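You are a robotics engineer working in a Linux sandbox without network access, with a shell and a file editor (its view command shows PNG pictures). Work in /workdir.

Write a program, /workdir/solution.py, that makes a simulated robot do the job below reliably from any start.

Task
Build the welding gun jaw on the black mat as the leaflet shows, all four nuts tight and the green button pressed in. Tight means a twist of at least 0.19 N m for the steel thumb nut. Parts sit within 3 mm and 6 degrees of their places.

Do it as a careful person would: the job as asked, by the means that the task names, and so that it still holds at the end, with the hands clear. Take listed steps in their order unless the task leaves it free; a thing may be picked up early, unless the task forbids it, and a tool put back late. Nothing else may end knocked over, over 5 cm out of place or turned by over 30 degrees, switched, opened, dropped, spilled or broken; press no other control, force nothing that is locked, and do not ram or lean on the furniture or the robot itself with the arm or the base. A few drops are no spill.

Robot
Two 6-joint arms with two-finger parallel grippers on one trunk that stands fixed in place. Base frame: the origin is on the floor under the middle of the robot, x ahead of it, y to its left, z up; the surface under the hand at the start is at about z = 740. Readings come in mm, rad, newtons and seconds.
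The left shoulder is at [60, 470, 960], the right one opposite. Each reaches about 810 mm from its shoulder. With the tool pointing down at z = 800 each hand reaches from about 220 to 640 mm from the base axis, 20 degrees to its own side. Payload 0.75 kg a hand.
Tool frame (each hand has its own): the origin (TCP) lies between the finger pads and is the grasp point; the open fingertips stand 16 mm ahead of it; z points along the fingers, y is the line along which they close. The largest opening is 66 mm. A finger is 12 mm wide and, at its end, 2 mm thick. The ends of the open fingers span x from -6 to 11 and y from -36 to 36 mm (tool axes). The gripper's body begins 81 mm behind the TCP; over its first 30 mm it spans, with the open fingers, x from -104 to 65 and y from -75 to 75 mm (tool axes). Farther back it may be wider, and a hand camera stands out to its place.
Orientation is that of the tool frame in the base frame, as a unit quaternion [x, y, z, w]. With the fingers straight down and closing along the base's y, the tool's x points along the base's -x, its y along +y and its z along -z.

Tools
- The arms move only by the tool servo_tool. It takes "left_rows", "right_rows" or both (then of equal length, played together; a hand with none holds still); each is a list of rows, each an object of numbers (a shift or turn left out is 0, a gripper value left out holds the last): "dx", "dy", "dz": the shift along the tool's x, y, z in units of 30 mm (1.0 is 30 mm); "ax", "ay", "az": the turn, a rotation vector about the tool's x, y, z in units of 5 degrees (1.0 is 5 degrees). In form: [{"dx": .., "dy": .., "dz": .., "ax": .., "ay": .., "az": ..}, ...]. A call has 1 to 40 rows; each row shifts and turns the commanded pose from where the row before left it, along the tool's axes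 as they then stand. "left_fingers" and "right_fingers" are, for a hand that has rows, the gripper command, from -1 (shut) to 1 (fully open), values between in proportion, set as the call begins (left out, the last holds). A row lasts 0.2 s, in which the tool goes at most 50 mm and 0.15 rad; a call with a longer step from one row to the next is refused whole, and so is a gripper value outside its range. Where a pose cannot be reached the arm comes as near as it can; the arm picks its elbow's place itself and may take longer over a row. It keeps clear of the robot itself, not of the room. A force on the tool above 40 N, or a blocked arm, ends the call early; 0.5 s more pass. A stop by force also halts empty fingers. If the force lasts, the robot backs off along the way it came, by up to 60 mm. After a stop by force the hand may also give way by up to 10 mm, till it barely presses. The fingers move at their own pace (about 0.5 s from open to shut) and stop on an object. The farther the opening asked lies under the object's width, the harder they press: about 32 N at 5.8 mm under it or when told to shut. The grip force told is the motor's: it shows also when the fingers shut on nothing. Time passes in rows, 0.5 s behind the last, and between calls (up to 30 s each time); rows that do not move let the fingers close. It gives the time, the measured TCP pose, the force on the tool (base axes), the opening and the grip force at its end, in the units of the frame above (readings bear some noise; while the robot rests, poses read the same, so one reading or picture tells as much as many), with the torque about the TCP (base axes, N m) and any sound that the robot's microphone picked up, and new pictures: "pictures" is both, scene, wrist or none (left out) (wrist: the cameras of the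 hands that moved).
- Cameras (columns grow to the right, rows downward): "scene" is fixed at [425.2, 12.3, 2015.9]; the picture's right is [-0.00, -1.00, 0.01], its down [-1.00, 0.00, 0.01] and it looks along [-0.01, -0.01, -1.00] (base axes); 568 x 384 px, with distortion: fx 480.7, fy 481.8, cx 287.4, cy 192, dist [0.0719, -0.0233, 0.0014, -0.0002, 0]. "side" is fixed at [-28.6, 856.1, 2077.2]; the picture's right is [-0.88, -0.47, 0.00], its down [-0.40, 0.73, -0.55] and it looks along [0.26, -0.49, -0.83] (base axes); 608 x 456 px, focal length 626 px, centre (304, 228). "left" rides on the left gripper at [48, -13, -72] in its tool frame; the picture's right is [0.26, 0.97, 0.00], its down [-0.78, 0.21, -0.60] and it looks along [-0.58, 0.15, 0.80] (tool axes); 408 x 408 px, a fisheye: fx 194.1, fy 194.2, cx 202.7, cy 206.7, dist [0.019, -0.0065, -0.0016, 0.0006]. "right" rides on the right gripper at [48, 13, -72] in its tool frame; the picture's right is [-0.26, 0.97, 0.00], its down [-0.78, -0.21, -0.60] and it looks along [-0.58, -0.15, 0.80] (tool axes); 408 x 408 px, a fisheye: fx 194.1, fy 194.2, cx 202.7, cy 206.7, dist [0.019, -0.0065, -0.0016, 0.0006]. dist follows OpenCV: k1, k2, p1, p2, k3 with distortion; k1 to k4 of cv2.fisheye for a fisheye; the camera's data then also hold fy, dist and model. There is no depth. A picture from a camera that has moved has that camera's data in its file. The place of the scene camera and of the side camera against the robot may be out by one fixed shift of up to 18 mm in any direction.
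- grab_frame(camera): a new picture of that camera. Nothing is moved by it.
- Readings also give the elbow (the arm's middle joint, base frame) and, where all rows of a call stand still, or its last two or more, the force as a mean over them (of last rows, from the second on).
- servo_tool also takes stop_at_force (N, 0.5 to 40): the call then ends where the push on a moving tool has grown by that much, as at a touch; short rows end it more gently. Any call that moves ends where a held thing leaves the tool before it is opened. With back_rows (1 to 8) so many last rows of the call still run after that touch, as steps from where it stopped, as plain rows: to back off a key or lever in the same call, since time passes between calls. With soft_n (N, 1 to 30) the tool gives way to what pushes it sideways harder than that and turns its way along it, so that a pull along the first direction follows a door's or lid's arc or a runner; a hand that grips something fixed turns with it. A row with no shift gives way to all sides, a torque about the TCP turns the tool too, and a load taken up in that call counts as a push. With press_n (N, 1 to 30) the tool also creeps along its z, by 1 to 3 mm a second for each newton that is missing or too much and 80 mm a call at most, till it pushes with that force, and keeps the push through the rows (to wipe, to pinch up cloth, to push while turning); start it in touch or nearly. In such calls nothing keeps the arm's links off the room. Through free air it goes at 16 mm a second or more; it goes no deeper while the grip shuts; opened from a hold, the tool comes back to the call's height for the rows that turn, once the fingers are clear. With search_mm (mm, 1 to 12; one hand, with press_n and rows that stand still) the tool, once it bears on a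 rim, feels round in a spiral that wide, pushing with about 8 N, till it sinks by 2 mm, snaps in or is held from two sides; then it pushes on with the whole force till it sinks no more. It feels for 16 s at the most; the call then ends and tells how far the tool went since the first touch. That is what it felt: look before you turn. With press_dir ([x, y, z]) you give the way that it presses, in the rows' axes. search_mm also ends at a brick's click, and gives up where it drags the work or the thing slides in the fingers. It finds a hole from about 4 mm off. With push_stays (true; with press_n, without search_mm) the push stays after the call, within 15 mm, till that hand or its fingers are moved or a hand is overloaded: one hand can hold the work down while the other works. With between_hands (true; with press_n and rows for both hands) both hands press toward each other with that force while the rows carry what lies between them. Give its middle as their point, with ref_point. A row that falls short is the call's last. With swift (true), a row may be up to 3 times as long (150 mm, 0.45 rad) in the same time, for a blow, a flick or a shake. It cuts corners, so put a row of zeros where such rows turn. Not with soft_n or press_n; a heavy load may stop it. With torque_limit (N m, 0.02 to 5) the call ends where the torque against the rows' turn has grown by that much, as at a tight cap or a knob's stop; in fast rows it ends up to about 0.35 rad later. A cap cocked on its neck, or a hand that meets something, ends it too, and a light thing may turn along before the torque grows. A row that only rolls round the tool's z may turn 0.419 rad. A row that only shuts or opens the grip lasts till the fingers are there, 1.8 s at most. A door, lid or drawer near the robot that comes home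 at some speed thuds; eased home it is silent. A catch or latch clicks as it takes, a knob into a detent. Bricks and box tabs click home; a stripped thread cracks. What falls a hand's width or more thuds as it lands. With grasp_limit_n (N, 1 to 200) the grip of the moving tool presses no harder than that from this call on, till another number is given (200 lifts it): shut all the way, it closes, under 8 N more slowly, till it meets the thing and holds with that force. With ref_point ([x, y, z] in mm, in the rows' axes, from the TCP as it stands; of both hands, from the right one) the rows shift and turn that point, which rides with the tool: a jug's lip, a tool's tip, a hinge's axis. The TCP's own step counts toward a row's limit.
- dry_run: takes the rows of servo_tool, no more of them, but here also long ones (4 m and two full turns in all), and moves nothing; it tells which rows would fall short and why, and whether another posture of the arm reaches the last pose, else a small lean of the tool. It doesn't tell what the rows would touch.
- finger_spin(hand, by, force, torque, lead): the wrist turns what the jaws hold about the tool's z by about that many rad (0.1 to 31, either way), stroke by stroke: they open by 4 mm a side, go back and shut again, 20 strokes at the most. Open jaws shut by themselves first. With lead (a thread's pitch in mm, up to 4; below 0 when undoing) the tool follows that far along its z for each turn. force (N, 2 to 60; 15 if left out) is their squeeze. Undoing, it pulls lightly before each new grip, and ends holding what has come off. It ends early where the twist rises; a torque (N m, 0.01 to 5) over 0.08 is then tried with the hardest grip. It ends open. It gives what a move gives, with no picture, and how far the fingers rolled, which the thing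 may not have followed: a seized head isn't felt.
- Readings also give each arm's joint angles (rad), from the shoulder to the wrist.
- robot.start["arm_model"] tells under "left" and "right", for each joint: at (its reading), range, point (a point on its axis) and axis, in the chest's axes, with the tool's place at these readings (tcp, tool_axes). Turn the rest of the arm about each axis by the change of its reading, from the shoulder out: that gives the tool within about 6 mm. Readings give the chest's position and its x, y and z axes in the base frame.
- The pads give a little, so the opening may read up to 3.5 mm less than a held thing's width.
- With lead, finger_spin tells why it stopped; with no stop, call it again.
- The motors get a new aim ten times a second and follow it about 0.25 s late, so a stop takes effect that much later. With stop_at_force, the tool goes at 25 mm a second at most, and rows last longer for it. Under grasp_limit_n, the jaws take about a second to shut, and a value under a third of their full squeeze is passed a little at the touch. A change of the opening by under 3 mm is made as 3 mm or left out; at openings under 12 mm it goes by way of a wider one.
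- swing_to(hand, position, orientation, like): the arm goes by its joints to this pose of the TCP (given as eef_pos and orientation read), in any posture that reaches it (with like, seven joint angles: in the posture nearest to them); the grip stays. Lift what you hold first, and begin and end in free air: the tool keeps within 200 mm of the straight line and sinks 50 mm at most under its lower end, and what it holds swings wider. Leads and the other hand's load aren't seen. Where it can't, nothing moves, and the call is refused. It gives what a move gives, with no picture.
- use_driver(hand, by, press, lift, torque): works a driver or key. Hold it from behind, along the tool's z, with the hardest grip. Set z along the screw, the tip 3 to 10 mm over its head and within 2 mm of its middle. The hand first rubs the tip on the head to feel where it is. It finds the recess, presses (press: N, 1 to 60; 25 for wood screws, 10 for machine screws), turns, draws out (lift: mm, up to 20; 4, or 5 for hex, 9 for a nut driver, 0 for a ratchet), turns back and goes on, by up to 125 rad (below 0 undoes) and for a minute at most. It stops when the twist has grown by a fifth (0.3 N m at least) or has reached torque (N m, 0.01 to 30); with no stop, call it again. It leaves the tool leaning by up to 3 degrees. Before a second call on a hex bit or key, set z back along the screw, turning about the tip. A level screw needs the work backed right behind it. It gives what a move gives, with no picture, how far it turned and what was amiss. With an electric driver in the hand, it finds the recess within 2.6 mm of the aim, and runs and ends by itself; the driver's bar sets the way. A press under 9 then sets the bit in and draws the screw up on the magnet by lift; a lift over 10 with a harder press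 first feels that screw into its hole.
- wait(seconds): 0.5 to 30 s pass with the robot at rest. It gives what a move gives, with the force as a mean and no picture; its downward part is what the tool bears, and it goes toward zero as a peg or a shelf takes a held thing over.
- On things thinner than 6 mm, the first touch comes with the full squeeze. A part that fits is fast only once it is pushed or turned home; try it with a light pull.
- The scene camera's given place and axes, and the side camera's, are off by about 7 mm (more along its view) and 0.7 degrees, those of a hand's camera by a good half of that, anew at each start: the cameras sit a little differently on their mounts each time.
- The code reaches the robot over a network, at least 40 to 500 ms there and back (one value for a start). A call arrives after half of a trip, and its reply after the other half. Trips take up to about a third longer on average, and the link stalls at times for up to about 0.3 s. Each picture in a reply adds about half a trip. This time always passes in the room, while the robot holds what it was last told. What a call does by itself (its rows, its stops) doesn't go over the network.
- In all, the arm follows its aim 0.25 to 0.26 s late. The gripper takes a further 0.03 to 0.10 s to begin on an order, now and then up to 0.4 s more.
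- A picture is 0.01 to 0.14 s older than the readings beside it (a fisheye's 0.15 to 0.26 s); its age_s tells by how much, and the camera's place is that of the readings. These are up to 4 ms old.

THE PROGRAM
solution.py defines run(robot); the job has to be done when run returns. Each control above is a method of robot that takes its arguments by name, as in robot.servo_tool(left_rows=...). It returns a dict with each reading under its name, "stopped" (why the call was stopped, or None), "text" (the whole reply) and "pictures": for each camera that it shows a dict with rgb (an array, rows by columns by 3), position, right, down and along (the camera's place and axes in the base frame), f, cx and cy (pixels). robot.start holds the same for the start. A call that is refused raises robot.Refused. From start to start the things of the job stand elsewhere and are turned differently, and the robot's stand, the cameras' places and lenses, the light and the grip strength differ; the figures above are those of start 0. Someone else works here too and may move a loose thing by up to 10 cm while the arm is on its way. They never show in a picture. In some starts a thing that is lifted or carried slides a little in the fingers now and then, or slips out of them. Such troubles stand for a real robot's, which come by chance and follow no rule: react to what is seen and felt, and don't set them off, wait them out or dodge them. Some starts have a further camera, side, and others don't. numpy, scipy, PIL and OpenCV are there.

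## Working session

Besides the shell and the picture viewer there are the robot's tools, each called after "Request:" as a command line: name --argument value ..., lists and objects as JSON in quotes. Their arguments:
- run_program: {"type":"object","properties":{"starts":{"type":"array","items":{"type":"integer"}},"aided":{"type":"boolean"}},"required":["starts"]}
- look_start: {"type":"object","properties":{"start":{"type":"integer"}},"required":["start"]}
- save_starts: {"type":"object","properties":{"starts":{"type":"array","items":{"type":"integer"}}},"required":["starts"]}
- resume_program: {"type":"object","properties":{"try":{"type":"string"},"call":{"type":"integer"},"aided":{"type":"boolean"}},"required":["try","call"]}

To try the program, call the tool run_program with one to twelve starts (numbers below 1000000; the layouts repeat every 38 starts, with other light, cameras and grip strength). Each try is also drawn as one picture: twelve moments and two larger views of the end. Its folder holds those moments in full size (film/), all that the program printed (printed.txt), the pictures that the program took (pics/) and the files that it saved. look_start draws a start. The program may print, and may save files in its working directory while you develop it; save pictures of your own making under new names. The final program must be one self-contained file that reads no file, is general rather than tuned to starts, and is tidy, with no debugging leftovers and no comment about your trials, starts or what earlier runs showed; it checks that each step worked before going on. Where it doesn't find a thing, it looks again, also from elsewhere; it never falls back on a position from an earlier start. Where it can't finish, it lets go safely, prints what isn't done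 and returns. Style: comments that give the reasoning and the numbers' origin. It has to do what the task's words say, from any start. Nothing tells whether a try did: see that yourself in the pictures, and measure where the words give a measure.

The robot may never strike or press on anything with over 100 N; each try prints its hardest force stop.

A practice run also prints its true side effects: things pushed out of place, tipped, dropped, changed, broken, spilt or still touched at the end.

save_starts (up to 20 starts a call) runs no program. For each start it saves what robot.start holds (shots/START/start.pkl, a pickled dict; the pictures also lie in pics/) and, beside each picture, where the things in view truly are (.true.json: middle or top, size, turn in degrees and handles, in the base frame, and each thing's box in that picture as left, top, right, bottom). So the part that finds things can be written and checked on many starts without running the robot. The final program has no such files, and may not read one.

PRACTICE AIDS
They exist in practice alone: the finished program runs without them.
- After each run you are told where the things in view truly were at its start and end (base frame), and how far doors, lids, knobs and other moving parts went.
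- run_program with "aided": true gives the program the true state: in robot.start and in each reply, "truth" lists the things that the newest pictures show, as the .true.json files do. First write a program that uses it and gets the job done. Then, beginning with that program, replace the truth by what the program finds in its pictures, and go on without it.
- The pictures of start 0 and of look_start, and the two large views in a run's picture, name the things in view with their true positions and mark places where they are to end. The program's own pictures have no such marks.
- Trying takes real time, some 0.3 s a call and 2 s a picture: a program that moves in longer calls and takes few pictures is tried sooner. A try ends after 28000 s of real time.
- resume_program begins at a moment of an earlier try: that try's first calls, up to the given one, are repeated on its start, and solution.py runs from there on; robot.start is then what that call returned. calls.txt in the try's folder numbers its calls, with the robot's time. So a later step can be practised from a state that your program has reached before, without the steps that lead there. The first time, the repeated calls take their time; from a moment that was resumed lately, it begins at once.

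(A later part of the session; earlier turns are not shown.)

```bash
cd /workdir && cat src/d_belief.py src/f_eyes.py
```

```text
# ----------------------------------------------------------------------------------------------
# What is known: one Kalman filter over the arms' errors, the cameras' mounts and all things' poses
# ----------------------------------------------------------------------------------------------
def spread(mm, degrees):
    """Covariance of a pose from standard deviations (one number or three each)."""
    return np.diag(np.r_[np.broadcast_to(mm, 3), np.broadcast_to(degrees, 3) * DEG] ** 2)


def carry(lever):
    """Takes a small shift and turn at one point of a body to the point lever away."""
    M = np.eye(6)
    M[:3, 3:] = -cross_matrix(lever)
    return M


def both(R):
    return np.kron(np.eye(2), R)


class Frame:
    """An uncertain pose, given in a parent frame or in the base frame."""

    def __init__(self, belief, T, covariance, parent=None):
        self.belief, self.local, self.parent = belief, T, parent
        belief.add(self, covariance)

    @property
    def T(self):
        return self.local if self.parent is None else self.parent.T @ self.local

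    def absorb(self, step):
        self.local = nudged(self.local, step)

    def slopes(self):
        """Shift and turn of this frame in the base frame for a step in the filter's state."""
        if self.parent is None:
            J = np.zeros((6, len(self.belief.P)))
            J[:, self.slot] = np.eye(6)
            return J
        outer = self.parent.T
        J = carry(outer[:3, :3] @ self.local[:3, 3]) @ self.parent.slopes()
        J[:, self.slot] += both(outer[:3, :3])
        return J

    def slopes_against(self, other):
        return self.slopes() - carry(self.T[:3, 3] - other.T[:3, 3]) @ other.slopes()

    def hang_on(self, parent):
        """From now on this frame moves with parent (None: it stays where it is)."""
        T = self.T
        J = self.slopes() if parent is None else both(parent.T[:3, :3].T) @ self.slopes_against(parent)
        self.belief.replace(self, J)
        self.local, self.parent = T if parent is None else inverse(parent.T) @ T, parent

    def loosen(self, covariance):
        self.belief.P[self.slot, self.slot] += covariance

    def reset(self, T, covariance, parent=None):
        self.belief.replace(self, np.zeros((6, len(self.belief.P))))
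        self.local, self.parent = T, parent
        self.loosen(covariance)


class Thing(Frame):
    def __init__(self, belief, kind, T, covariance, parent=None):
        super().__init__(belief, T, covariance, parent)
        self.kind, self.shape = kind, kind.shape
        self.sure = True  # its pose is good enough to steady a picture by
        self.built = False

    @property
    def middle(self):
        return apply(self.T, self.shape.middle)

    @property
    def cloud(self):
        return apply(self.T, self.shape.cloud)


class Belief:
    def __init__(self):
        self.P = np.zeros((0, 0))
        self.members = []
        self.random = np.random.default_rng(0)

    def add(self, member, covariance):
        n = len(self.P)
        member.slot, member.prior = slice(n, n + len(covariance)), covariance
        self.P = np.pad(self.P, (0, len(covariance)))
        self.P[member.slot, member.slot] = covariance
        self.members.append(member)

    def remove(self, member):
        self.members.remove(member)
        keep = np.delete(np.arange(len(self.P)), member.slot)
        self.P, n = self.P[np.ix_(keep, keep)], 0
        for other in self.members:
            size = other.slot.stop - other.slot.start
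            other.slot, n = slice(n, n + size), n + size

    def replace(self, member, J):
        """The member's error becomes J times the present state's."""
        rows = J @ self.P
        rows[:, member.slot] = rows @ J.T
        self.P[member.slot], self.P[:, member.slot] = rows, rows.T

    def absorb(self, step):
        for member in self.members:
            member.absorb(step[member.slot])

    def observe(self, J, miss, sigma):
        """A direct measurement: J times the state's error equals miss, give or take sigma."""
        PJ = self.P @ J.T
        gain = np.linalg.solve(J @ PJ + np.diag(np.broadcast_to(sigma, len(J)) ** 2), PJ.T).T
        self.P -= gain @ PJ.T
        self.absorb(gain @ miss)

    def snapshot(self, frame):
        """A new frame that keeps frame's present pose, and still gains from all that is learned later."""
        copy = Frame(self, np.eye(4), np.zeros((6, 6)), frame)
        copy.hang_on(None)
        return copy


class Match:
    """Fits the lines of some things to the edges in some pictures; keep() then teaches the filter.

    sightings: (view, thing, lines) triples. The unknowns are the shift and turn of each thing
    against each view, with the covariance that the filter gives them.
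    """
    FLOOR = spread(0.12, 0.12)  # what lens and model errors leave open, however many edges agree

    def __init__(self, belief, sightings):
        self.belief, self.sightings = belief, sightings
        self.A = np.vstack([thing.slopes_against(view.frame) for view, thing, _ in sightings])
        self.C = self.A @ belief.P @ self.A.T
        self.steps = np.zeros(len(self.A))
        self.lay()

    def lay(self):
        """Projects the lines as the present steps have them."""
        self.laid = []
        for (view, thing, lines), step in zip(self.sightings, self.steps.reshape(-1, 6)):
            R, origin = rot(step[3:]), thing.T[:3, 3]
            arms = (lines["points"] - origin) @ R.T
            at, normals, g = view.across(origin + step[:3] + arms, lines["tangents"] @ R.T)
            # Points closer than 3 px see the same pixels; inner edges are fainter than outlines.
            weights = np.minimum(1, norm(g)) * np.where(lines["outline"], 1, 0.7)
            self.laid.append((view, at, normals, np.c_[g, np.cross(arms, g)], weights))

    def search(self, width=1.0):
        """Random search through all that the covariance allows, narrowing round the best draws."""
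        values, vectors = np.linalg.eigh(self.C * width ** 2)
        L = vectors * np.sqrt(np.maximum(values, 0))
        G = np.vstack([J @ L[6 * k:6 * k + 6] for k, (*_, J, _) in enumerate(self.laid)])
        _, sizes, basis = np.linalg.svd(G / np.sqrt(len(G)), full_matrices=False)
        basis = basis[sizes > 0.25][:12]
        if not len(basis) or norm(sizes) < 0.7:
            return
        G, reach = G @ basis.T, int(np.clip(3 * norm(sizes) + 3, 6, 36))
        pick = self.belief.random.permutation(len(G))[:500]
        offsets, clarity, weights = (np.concatenate(c)[pick] for c in zip(*(
            (*view.edges_near(at, normals, reach, 7), w) for view, at, normals, _, w in self.laid)))
        G, grid = G[pick].astype(np.float32), np.arange(-2 * reach, 2 * reach + 1, dtype=np.float32) / 2
        elite = np.zeros((1, len(basis)))
        blurs = np.geomspace(np.clip(norm(sizes) / 3, 1, 3), 0.8, 5)
        for blur, count, jitter in zip(blurs, (2500, 900, 700, 500, 400), (1, 0.3, 0.15, 0.08, 0.04)):
            merit = (clarity[..., None] * np.exp(-0.5 * ((offsets[..., None] - grid) / blur) ** 2)).max(1)
            merit = (merit - merit.mean(1, keepdims=True)) * weights[:, None]
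            draws = elite[np.arange(count) % len(elite)] + self.belief.random.normal(size=(count, len(basis))) * np.minimum(
                1, jitter * sizes[0] / sizes[:len(basis)]) ** 0.5 * jitter ** 0.5
            draws[:len(elite)] = elite
            cells = np.clip(np.rint(2 * draws.astype(np.float32) @ G.T).astype(np.int32) + 2 * reach, 0, 4 * reach)
            scores = merit[np.arange(len(G)), cells].sum(1) - 0.6 * (draws ** 2).sum(1)
            elite = draws[np.argsort(-scores)[:int(4 + 16 * jitter)]]
        self.steps = L @ basis.T @ elite[0]
        self.lay()

    def refine(self, blurs=(1.6, 1.2, 0.8, 0.6)):
        """Gauss-Newton steps on the nearest clear edges, those far off counting less and less."""
        size = len(self.C)
        for blur in blurs:
            self.H, self.b, self.support = np.zeros((size, size)), np.zeros(size), []
            for k, (view, at, normals, J, weights) in enumerate(self.laid):
                offsets, clarity = view.edges_near(at, normals, 4, 3)
                best = (clarity * np.exp(-0.125 * (offsets / blur) ** 2)).argmax(1)[:, None]
                miss, clarity = (np.take_along_axis(a, best, 1)[:, 0] for a in (offsets, clarity))
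                w = weights * clarity / (1 + (miss / blur) ** 2) ** 2 / 0.6 ** 2
                cell = slice(6 * k, 6 * k + 6)
                H, b = J.T @ (J * w[:, None]), J.T @ (w * (miss + J @ self.steps[cell]))
                soften = np.linalg.inv(np.eye(6) + H @ self.FLOOR)
                self.H[cell, cell], self.b[cell] = soften @ H, soften @ b
                self.support.append((weights @ (clarity * (abs(miss) < 1.2)), weights.sum()))
            self.pull = np.linalg.solve(np.eye(size) + self.H @ self.C, self.b)
            self.steps = self.C @ self.pull
            self.lay()
        return self

    def share(self, thing=None):
        """The share of the lines (of one thing) that have a clear edge on them."""
        found, total = np.sum([s for s, (_, t, _) in zip(self.support, self.sightings) if thing in (None, t)], 0)
        return found / (total + 1e-9)

    def surprise(self):
        """How many standard deviations the fit lies from what was believed."""
        return np.sqrt(max(self.pull @ self.steps, 0))

    def keep(self):
        PA = self.belief.P @ self.A.T
        P = self.belief.P - PA @ np.linalg.solve(np.eye(len(self.C)) + self.H @ self.C, self.H) @ PA.T
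        self.belief.P = (P + P.T) / 2
        self.belief.absorb(PA @ self.pull)
        for view, thing, _ in self.sightings:
            view.used.add(thing)


# ----------------------------------------------------------------------------------------------
# Following known things in the hand cameras' pictures
# ----------------------------------------------------------------------------------------------
RESTING = spread((0, 0, 0.3), (0.15, 0.15, 0))  # what is open about the height and lean of a thing on a level top
FINGER_KINDS = {side: Kind("finger", shape.pieces) for side, shape in FINGERS.items()}


class Scene(Belief):
    def __init__(self):
        super().__init__()
        self.things, self.views = [], []

    def put(self, kind, T, covariance, parent=None):
        self.things.append(Thing(self, kind, T, covariance, parent))
        return self.things[-1]

    def forget(self, thing):
        self.things.remove(thing)
        self.remove(thing)

    def all(self, *kinds):
        return [thing for thing in self.things if thing.kind in kinds]

    def one(self, kind):
        return next(iter(self.all(kind)), None)

    def take(self, arm, picture):
        """Makes a view of a picture from this arm's camera at its present pose."""
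        view = View(picture)
        view.arm, view.q, view.width, view.frame = arm, arm.q, arm.width, self.snapshot(arm.camera)
        self.screen(view)
        self.views.append(view)
        return view

    def screen(self, view):
        back = inverse(view.arm.camera.local)
        view.screens = [(shape, back @ T, 0.8) for shape, T in view.arm.pieces(view.width)[:3]]

    def drop_views(self):
        """Pictures hold only until something is moved."""
        while self.views:
            self.remove(self.views.pop().frame)

    def sightings(self, view, things, farthest=430, least=6):
        """(view, thing, lines) for those of things that show enough in a view."""
        things = [t for t in things if norm(t.middle - view.eye) < farthest + t.shape.radius]
        tables = [view.lines_of(t.shape, t.T) for t in things]
        tables = [some(lines, norm(lines["points"] - view.eye) < farthest) for lines in tables]
        if not tables:
            return []
        others = [(t.shape, t.T) for t in self.things if t.kind is not MAT]
        seen = view.sees(np.vstack([lines["points"] for lines in tables]), others)
        parts = np.split(seen, np.cumsum([len(lines["points"]) for lines in tables])[:-1])
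        return [(view, t, some(lines, ok)) for t, lines, ok in zip(things, tables, parts) if ok.sum() >= least]

    def fit(self, views, things, width=1.0, **limits):
        """The best match of things to views, or None if none of them shows."""
        sightings = [s for view in views for s in self.sightings(view, [t for t in things if t not in view.used], **limits)]
        if not sightings:
            return None
        match = Match(self, sightings)
        match.search(width)
        return match.refine()

    def calibrate(self, views):
        """Finds a camera's true place on its hand from the fingers' outlines in its pictures."""
        arm = views[0].arm
        for attempt in range(3):
            fingers, sightings = [], []
            for view in views:
                view.screens = []
                pair = [Thing(self, FINGER_KINDS[s], inverse(arm.camera.local) @ pose((0, s * view.width / 2, 0)), np.zeros((6, 6)), view.frame)
                        for s in (1, -1)]
                for finger in pair:
                    # The finger is exactly known on the tool, so against the camera it has the mount's error.
                    against = arm.tool.slopes_against(arm.camera)
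                    lever = arm.tool.T[:3, :3] @ (arm.camera.local @ finger.local)[:3, 3]
                    self.replace(finger, both(arm.camera.T[:3, :3].T) @ carry(lever) @ against)
                    lines = view.lines_of(finger.shape, finger.T)
                    axes = (view.T @ inverse(arm.camera.local))[:3, :3]
                    outward, height = lines["outward"] @ axes, apply(inverse(finger.T), lines["points"])[:, 2]
                    # Only the blade's and the knuckle's outlines stand against the bench.
                    clear = lines["outline"] & ((lines["piece"] == 0) & (height > -30) | (lines["piece"] == 1) & (outward[:, [0, 2]] > 0).all(1))
                    clear[clear] = view.sees(lines["points"][clear], [(f.shape, f.T) for f in pair])
                    sightings.append((view, finger, some(lines, clear)))
                fingers += pair
            match = Match(self, sightings)
            match.search(1.0 + 0.2 * attempt)
            good = match.refine((2.5, 2, 1.5, 1, 0.8, 0.6)).share() > 0.62
            if good:
                match.keep()
                arm.camera.prior = self.P[arm.camera.slot, arm.camera.slot].copy()
            for finger in fingers:
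                self.remove(finger)
            for view in views:
                self.screen(view)
                view.used -= set(fingers)
            if good:
                return match.share()
        return 0

    def steady(self, view, leave_out=()):
        """Corrects a view's pose (and with it the arm's) by the things that are known for sure."""
        things = [t for t in self.things if t.sure and t not in leave_out]
        for width in (1.0, 1.6):
            match = self.fit([view], things, width)
            if match is None:
                return False
            # A thing that has been moved, or is mostly hidden by something unknown, has to stay out of it.
            agreeing = [s for s in match.sightings if match.share(s[1]) > 0.35]
            if match.share() > 0.4 and agreeing:
                if len(agreeing) < len(match.sightings):
                    steps = [step for step, s in zip(match.steps.reshape(-1, 6), match.sightings) if match.share(s[1]) > 0.35]
                    match = Match(self, agreeing)
                    match.steps = np.concatenate(steps)
                    match.lay()
                    match.refine((0.8, 0.6))
                match.keep()
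                return match
        return False
```

```bash
cd /workdir && cat src/e_arm.py; cat xl.py aid.py x3.py mk.py
```

```text
# ----------------------------------------------------------------------------------------------
# The arms. Link lengths and ranges are those of robot.start["arm_model"].
# ----------------------------------------------------------------------------------------------
ELBOW = np.array([59.55, 0, 300])
UPPER_ARM, KINK, FOREARM, HAND = norm(ELBOW), np.arctan2(ELBOW[0], ELBOW[2]), 300.0, 199.8
# A little inside the ranges, and away from a straight elbow or wrist, where rows fall short.
LOWEST = np.array([-170, -95, 11.2 + 19, -120, 14, -168]) * DEG
HIGHEST = np.array([170, 66, 165, 120, 121, 168]) * DEG
OPEN = 66.0
DOWN = np.diag([-1.0, 1, -1])


class Trouble(Exception):
    """A step has not worked; whoever catches this looks again."""


def quaternion_to_matrix(q):
    q = unit(q) * np.sign(q[3] or 1)
    return rot(unit(q[:3]) * 2 * np.arctan2(norm(q[:3]), q[3]))


def matrix_to_quaternion(R):
    v = rotvec(R)
    return [*(unit(v) * np.sin(norm(v) / 2)), np.cos(norm(v) / 2)]


def between(T, U, share):
    return nudged(T, gap(T, U) * share)


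class Tool(Frame):
    """Where a tool truly is, given its joint readings.

    The readings miss the truth by six joint offsets, four joints' sag under gravity and a shifted,
    tilted shoulder mount. What these leave (about 1 mm) is this frame's own error, which holds
    nearby and fades as the arm moves on.
    """
    LOCAL = spread(0.9, 0.22)

    class Errors:
        def __init__(self, belief):
            self.values = np.zeros(16)
            belief.add(self, np.diag(np.r_[np.array([1.8, 1.8, 1.8, 2.5, 2, 2, 0.5, 0.5, 0.5, 0.5]) * DEG, 3, 3, 3, [0.4 * DEG] * 3] ** 2))

        def absorb(self, step):
            self.values += step

    def __init__(self, belief, shoulder, q):
        super().__init__(belief, None, self.LOCAL)
        self.shoulder, self.q, self.rest, self.errors = shoulder, q, np.zeros(6), self.Errors(belief)
        self.absorb(np.zeros(6))

    def chain(self, q):
        """The pose that joint angles q give a flawless arm, and each joint's place and axis."""
        waist = rot(Z * q[0])
        upper = waist @ rot(Y * q[1])
        lower = upper @ rot(Y * q[2])
        rolled = lower @ rot(Z * q[3])
        R = rolled @ rot(Y * q[4]) @ rot(Z * q[5])
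        elbow = self.shoulder + upper @ ELBOW
        wrist = elbow + FOREARM * lower[:, 2]
        return (pose(wrist + HAND * R[:, 2], R), np.array([self.shoulder, self.shoulder, elbow, wrist, wrist, wrist]),
                np.array([Z, waist[:, 1], upper[:, 1], lower[:, 2], rolled[:, 1], R[:, 2]]))

    def solve(self, T):
        """The flawless arm's joint angles for pose T, elbow up (straight if T is out of reach)."""
        w = T[:3, 3] - HAND * T[:3, 2] - self.shoulder
        bend = np.arccos(np.clip((w @ w - UPPER_ARM ** 2 - FOREARM ** 2) / (2 * UPPER_ARM * FOREARM), -1, 1))
        waist = np.arctan2(w[1], w[0])
        lift = np.arctan2(np.hypot(w[0], w[1]), w[2]) - np.arctan2(FOREARM * np.sin(bend), UPPER_ARM + FOREARM * np.cos(bend)) - KINK
        M = (rot(Z * waist) @ rot(Y * (lift + bend + KINK))).T @ T[:3, :3]
        return np.array([waist, lift, bend + KINK, np.arctan2(M[1, 2], M[0, 2]), np.arccos(np.clip(M[2, 2], -1, 1)), np.arctan2(M[2, 1], -M[2, 0])])

    def loads(self, q):
        """Gravity's torque (N m) on each joint, for about 0.8, 0.8 and 1 kg in the three links."""
        T, places, axes = self.chain(q)
        centres = np.array([(places[1] + places[2]) / 2, (places[2] + places[3]) / 2, (places[3] + T[:3, 3]) / 2])
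        masses = np.array([[0, 0, 0], [0.8, 0.8, 1], [0, 0.8, 1], [0, 0, 1], [0, 0, 1], [0, 0, 0]])
        moments = masses @ centres - masses.sum(1, keepdims=True) * places
        return 9.8e-3 * (moments[:, 0] * axes[:, 1] - moments[:, 1] * axes[:, 0])

    def bent(self, q):
        return self.errors.values[:6] + np.r_[0, self.errors.values[6:10], 0] * self.loads(q)

    def mount(self):
        return nudged(pose(self.shoulder), self.errors.values[10:]) @ pose(-self.shoulder)

    def truly(self, q):
        return nudged(self.mount() @ self.chain(q + self.bent(q))[0], self.rest)

    def readings_for(self, T):
        """The joint readings at which the tool is truly at T."""
        q = self.solve(inverse(self.mount()) @ nudged(T, -self.rest))
        return q - self.bent(q)

    def absorb(self, step):
        self.rest = self.rest + step
        self.known = None

    @property
    def T(self):
        if self.known is None:
            self.known = self.truly(self.q)
        return self.known

    def slopes(self):
        J = super().slopes()
        T, places, axes = self.chain(self.q + self.bent(self.q))
        joints = np.c_[np.cross(axes, T[:3, 3] - places), axes].T
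        J[:, self.errors.slot] = np.c_[joints, (joints * self.loads(self.q))[:, 1:5], carry(T[:3, 3] - self.shoulder)]
        return J

    def moved_to(self, q):
        way = norm(q - self.q)
        if way > 1e-4:
            stays = np.exp(-way / (30 * DEG))
            J = np.zeros((6, len(self.belief.P)))
            J[:, self.slot] = stays * np.eye(6)
            self.belief.replace(self, J)
            # The second term is the encoders' step of 0.088 degrees.
            self.loosen((1 - stays ** 2) * self.LOCAL + spread(0.2, 0.04))
            self.q, self.rest, self.known = q, stays * self.rest, None


class Arm:
    """Moves one hand to true poses, allowing for the joints' friction."""

    def __init__(self, robot, belief, side):
        self.robot, self.belief, self.side = robot, belief, side
        self.sign = 1 if side == "left" else -1
        start = robot.start
        self.tool = Tool(belief, np.array([60.0, 470 * self.sign, 960]), self.angles(start))
        told = pose(start[side + "_eef_pos"], quaternion_to_matrix(start[side + "_orientation"]))
        mount = inverse(told) @ View(start["pictures"][side]).told
        self.camera = Frame(belief, mount, spread((3.2, 2.5, 3.8), 0.35), self.tool)
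        self.lens_box = mount
        self.aim = None  # the commanded pose, while it is known
        self.learned = np.zeros((2, 6))
        self.held = None
        self.opening = OPEN
        self.read(start)

    def angles(self, reply):
        q = np.array(reply[self.side + "_joint angles"])[[0, 1, 3, 4, 5, 6]]
        return q * [-self.sign, 1, 1, -self.sign, 1, -self.sign]

    def read(self, reply):
        self.reply = reply
        self.tool.moved_to(self.angles(reply))
        self.width = reply[self.side + "_width"]
        self.force = np.array(reply.get(self.side + "_mean force") or reply[self.side + "_force"])
        return reply

    @property
    def T(self):
        return self.tool.T

    @property
    def q(self):
        return self.tool.q

    def slack(self, T):
        """How far (rad) the joints stay inside their working ranges at T; below 0 it is out of reach."""
        q = self.tool.readings_for(T)
        return min((q - LOWEST).min(), (HIGHEST - q).min())

    def pieces(self, opening):
        """The gripper's shapes with their poses in the tool frame."""
        return [(FINGERS[s], pose((0, s * opening / 2, 0))) for s in (1, -1)] + [(BODY, np.eye(4)), (LENS_BOX, self.lens_box)]

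    def play(self, q):
        """Reading minus command of each joint while its angle rises (row 0) or falls (row 1).

        Friction holds a joint anywhere between the two, and grows with the load that it lifts.
        """
        load = self.tool.loads(q)
        rising = [-0.12, 0.22, -0.1, -0.13, -0.12, -0.2]
        falling = [0.18, 0.55 + 0.24 * load[1], 0.8, 0.13, 0.25, 0.2]
        return np.array([rising, falling]) * DEG + self.learned

    def command_for(self, q, before):
        """The commanded joint angles that draw the joints from before to q."""
        rising, falling = self.play(q)
        lean = np.clip((q - before) / (0.08 * DEG), -1, 1)
        return q - (rising + falling) / 2 - lean * (rising - falling) / 2

    def rows(self, aims, pace):
        """Rows that take the command through these poses, at most pace mm or pace / 300 rad each."""
        rows = []
        for aim in aims:
            step = gap(self.aim, aim)
            count = int(max(norm(step[:3]) / pace, norm(step[3:]) / min(pace / 300, 0.14))) + 1
            for _ in range(count):
                R = self.aim[:3, :3]
                rows.append(dict(zip(("dx", "dy", "dz", "ax", "ay", "az"), map(float, np.r_[step[:3] / 30 @ R, step[3:] / (5 * DEG) @ R] / count))))
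                self.aim = nudged(self.aim, step / count)
        return rows

    def servo(self, rows, opening=None, **options):
        if opening is not None:
            self.opening = float(np.clip(opening, 0, OPEN))
            options[self.side + "_fingers"] = 2 * self.opening / OPEN - 1
        return self.read(self.robot.servo_tool(**{self.side + "_rows": rows}, **options))

    def swing(self, q):
        """Goes to joint readings q by an absolute order, which also makes the command known again."""
        q = self.command_for(q, self.q)
        self.aim = self.tool.chain(q)[0]
        like = np.insert(q * [-self.sign, 1, 1, -self.sign, 1, -self.sign], 2, 0)
        self.read(self.robot.swing_to(hand=self.side, position=list(map(float, self.aim[:3, 3])),
                                      orientation=list(map(float, matrix_to_quaternion(self.aim[:3, :3]))), like=list(map(float, like))))

    def follow(self, path, pace=35, still=1, **options):
        """Follows a path of joint readings in one call or, if it is long, in several."""
        before, last = [self.q] + list(path), self.q
        rows = []
        for q, previous in zip(path, before):
            rows += self.rows([self.tool.chain(self.command_for(q, previous))[0]], pace)
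        rows += [{}] * still
        for k in range(0, len(rows), 40):
            final = k + 40 >= len(rows)
            reply = self.servo(rows[k:k + 40], **{name: value for name, value in options.items() if final or name != "pictures"})
            if reply["stopped"]:
                self.aim = None
                return reply
        return reply

    def line(self, T, step=20.0):
        """Joint readings along the straight way to the true pose T."""
        way = gap(self.T, T)
        count = int(max(norm(way[:3]) / step, norm(way[3:]) / (step / 200))) + 1
        path = [self.tool.readings_for(nudged(self.T, way * (k + 1) / count)) for k in range(count)]
        return path
import pickle,time,os,re
np.set_printoptions(precision=2,suppress=True,linewidth=170)
def tilted(t,az=0,roll=0): return rot(Z*az*DEG)@rot(-Y*t*DEG)@DOWN@rot(Z*roll*DEG)
LOG=[]
def extra(r):
    return ' | '.join(l for l in r['text'].split('\n') if not re.match(r'(left|right|chest|time)[_ :]',l))
class Ex:
    def __init__(s,robot):
        s.robot=robot;s.S=S=Scene();s.L,s.R=[Arm(robot,S,h) for h in('left','right')];from_truth(S,robot.start['truth']);s.n=0
    def pic(s,a,r=None,save=True):
        r=r or a.servo([{}],pictures='wrist')
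        s.S.drop_views();v=s.S.take(a,r['pictures'][a.side])
        if not hasattr(a,'cal'): a.cal=s.S.calibrate([v])
        m=s.S.steady(v,[a.held]);sh=None
        if a.held:
            k=s.S.fit([v],[a.held])
            if k: sh=k.share();k.keep()
        im=cv2.resize(v.rgb,None,fx=2,fy=2,interpolation=cv2.INTER_CUBIC)
        for _,t,L in s.S.sightings(v,s.S.things):
            for p in v.pixels(L['points']): cv2.circle(im,tuple(np.round(((p+.5)*2-.5)*4).astype(int)),2,(255,0,255),-1,cv2.LINE_AA,2)
        cv2.imwrite(f'o{s.n:03d}.jpg',im[...,::-1]);s.n+=1
        return m and m.share(),sh
    def go(s,a,T,pace=30,look=False,**kw):
        assert a.slack(T)>0,(a.slack(T),a.tool.readings_for(T)/DEG)
        if a.aim is None: a.swing(a.q)
        r=a.follow(a.line(T),pace,2 if look else 1,pictures='wrist' if look else 'none',**kw)
        if r['stopped']: print('STOP',r['stopped'])
        return s.pic(a,r) if look else r
    def az(s,a,p): return np.arctan2(*(p-a.tool.shoulder)[1::-1])/DEG
    def start(s,a):
        o=s.R if a is s.L else s.L
        o.swing(o.tool.solve(pose((400,o.sign*500,1000),DOWN)))
        b=apply(s.S.one(BASE).T,(40,30,0));R=tilted(0,s.az(a,b))
        a.swing(a.tool.solve(pose((min(b[0],430),b[1]+a.sign*60,930),R)));s.pic(a)
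        for ro in(50,-50): s.go(a,pose((min(b[0],430),b[1]+a.sign*60,880),R@rot(Z*ro*DEG)),look=True)
    def pick(s,a,t,at,w,tilt=0,zc=10,roll=0,R=None,limit=None):
        def G():
            p=apply(t.T,at);RR=tilted(tilt,s.az(a,p),roll) if R is None else t.T[:3,:3]@R
            return pose(p,RR)@pose((-PAD_X,0,-zc))
        s.go(a,shifted(G(),Z*80),look=True,opening=w+16)
        s.go(a,shifted(G(),Z*30),look=True)
        s.go(a,G(),12,look=True);print('grasp err',gap(a.T,G())[:3])
        r=a.servo([{}]*3,opening=0,**({'grasp_limit_n':limit} if limit else {}));print('width',a.width,r[a.side+'_grip_force'],extra(r))
        t.hang_on(a.tool);t.loosen(spread((.7,1,.7),(1.5,2.5,1.5)));a.held=t;l0=t.local
        q=s.go(a,shifted(a.T,Z*(880-a.T[2,3])),look=True);print('lifted',q,gap(l0,t.local)/[1,1,1,DEG,DEG,DEG],a.width)
_follow=Arm.follow
def follow(self,path,*a,**k):
    q0=self.q;r=_follow(self,path,*a,**k)
    if self.aim is not None: LOG.append(dict(side=self.side,q0=q0,path=np.array(path),cmd=self.tool.solve(self.aim),q=self.q,a=a,load=self.tool.loads(self.q),f=self.force,held=self.held and self.held.kind.name,t=r['time']))
    return r
Arm.follow=follow
def dump(): pickle.dump(LOG,open('log.pkl','wb'))
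def from_truth(S,truth):
    T={}
    for t in truth: T.setdefault(t['name'],[]).append(t)
    w=max(T['white thrust washer'],key=lambda t:t['centre'][1])['centre']
    W=flat_pose(50*round((w[0]-30)/50)+30,50*round((w[1]-37)/50)+37,740,-90*DEG)
    pl=lambda a,b:RESTING+spread((a,a,0),(0,0,b))
    S.put(TRAY,W@pose((75,-75,0)),pl(3,1));S.put(MAT,W@pose((392,-75.5,0)),pl(3,1));S.put(BASE,W@pose((267.5,-125,2.2)),pl(3,1)+spread((0,0,.7),0))
    for k,name,off in ((WHITE_WASHER,'white thrust washer',(0,0,-3)),(BROWN_WASHER,'brown insulating washer',(0,0,-2.5)),(STRIP,'brown insulating strip',(0,0,-3)),
      (STRAIGHT,'straight copper arm',(-127.5,-7.5,-9)),(HOOKED,'hooked copper arm',(-37.5,-22,-9)),(CYLINDER,'small air cylinder',(-61,0,-14)),(TOP,'blue handle plate',(-61.5,-51,-20)),
      (BUSH,'brass pivot bush',(0,0,-15)),(SLEEVE,'white insulating sleeve',(0,0,-15)),(SPACER,'black spacer',(0,0,-9)),(PIN,'steel link pin',(0,0,-11.3)),(BUTTON,'green trigger button',(0,0,-9))):
        for t in T.get(name,[]):
            if not t['tilt']: S.put(k,flat_pose(*t['centre'],t['yaw']*DEG)@pose(off),pl(1.5,1)+spread((0,0,.4),0))
import pickle,time
def leaning(lean,towards,looks):
    """Tool pointing down, its camera looking along azimuth `looks`, fingers leaned by `lean` towards an azimuth."""
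    return rot(np.array([np.sin(towards),-np.cos(towards),0])*lean)@rot(Z*looks)@DOWN
def stations(arm):
    ys=(620,480,340,200,60) if arm.side=='left' else (-400,-240,-80)
    out=[]
    for row,(x,lean) in enumerate(((370,0),(540,22),(330,0))):
        for i,y in enumerate(ys[::(-1)**row]):
            radial=np.arctan2(y-arm.tool.shoulder[1],x-arm.tool.shoulder[0])
            looks=(-1)**i*28*DEG if row<2 else radial-arm.sign*(150-45*(i%2))*DEG
            out.append(pose((x,y,885),leaning(lean*DEG,radial,looks)))
    return out
def run(robot):
    S=Scene();arms=[Arm(robot,S,h) for h in('left','right')];log=[]
    for a in arms: a.swing(a.tool.solve(pose((330,a.sign*640,1000),DOWN)))
    fixed={c:robot.grab_frame(camera=c)['pictures'][c] for c in ('scene',)}
    for a in arms:
        home=a.q
        for T in stations(a):
            assert a.slack(T)>0,(T,a.tool.readings_for(T)/DEG)
            q=a.tool.readings_for(T);n=int(abs(q-a.q).max()/.12)+1
            r=a.follow([a.q+(q-a.q)*(k+1)/n for k in range(n)],45,2,pictures='wrist')
            if r['stopped']: print(r['stopped']);a.swing(a.q)
            log.append((a.side,r))
        a.swing(home)
    st={k:v for k,v in robot.start.items()}
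    pickle.dump(dict(start=st,fixed=fixed,log=log),open('survey.pkl','wb'))
    print(a.reply['time'])
"""python3 mk.py exp_file  -> solution.py = src/* + exp_file"""
import glob,sys
src=''.join(open(f).read() for f in sorted(glob.glob('/workdir/src/*.py')))
for f in sys.argv[1:]: src+='\n\n'+open(f).read()
open('/workdir/solution.py','w').write(src)
```

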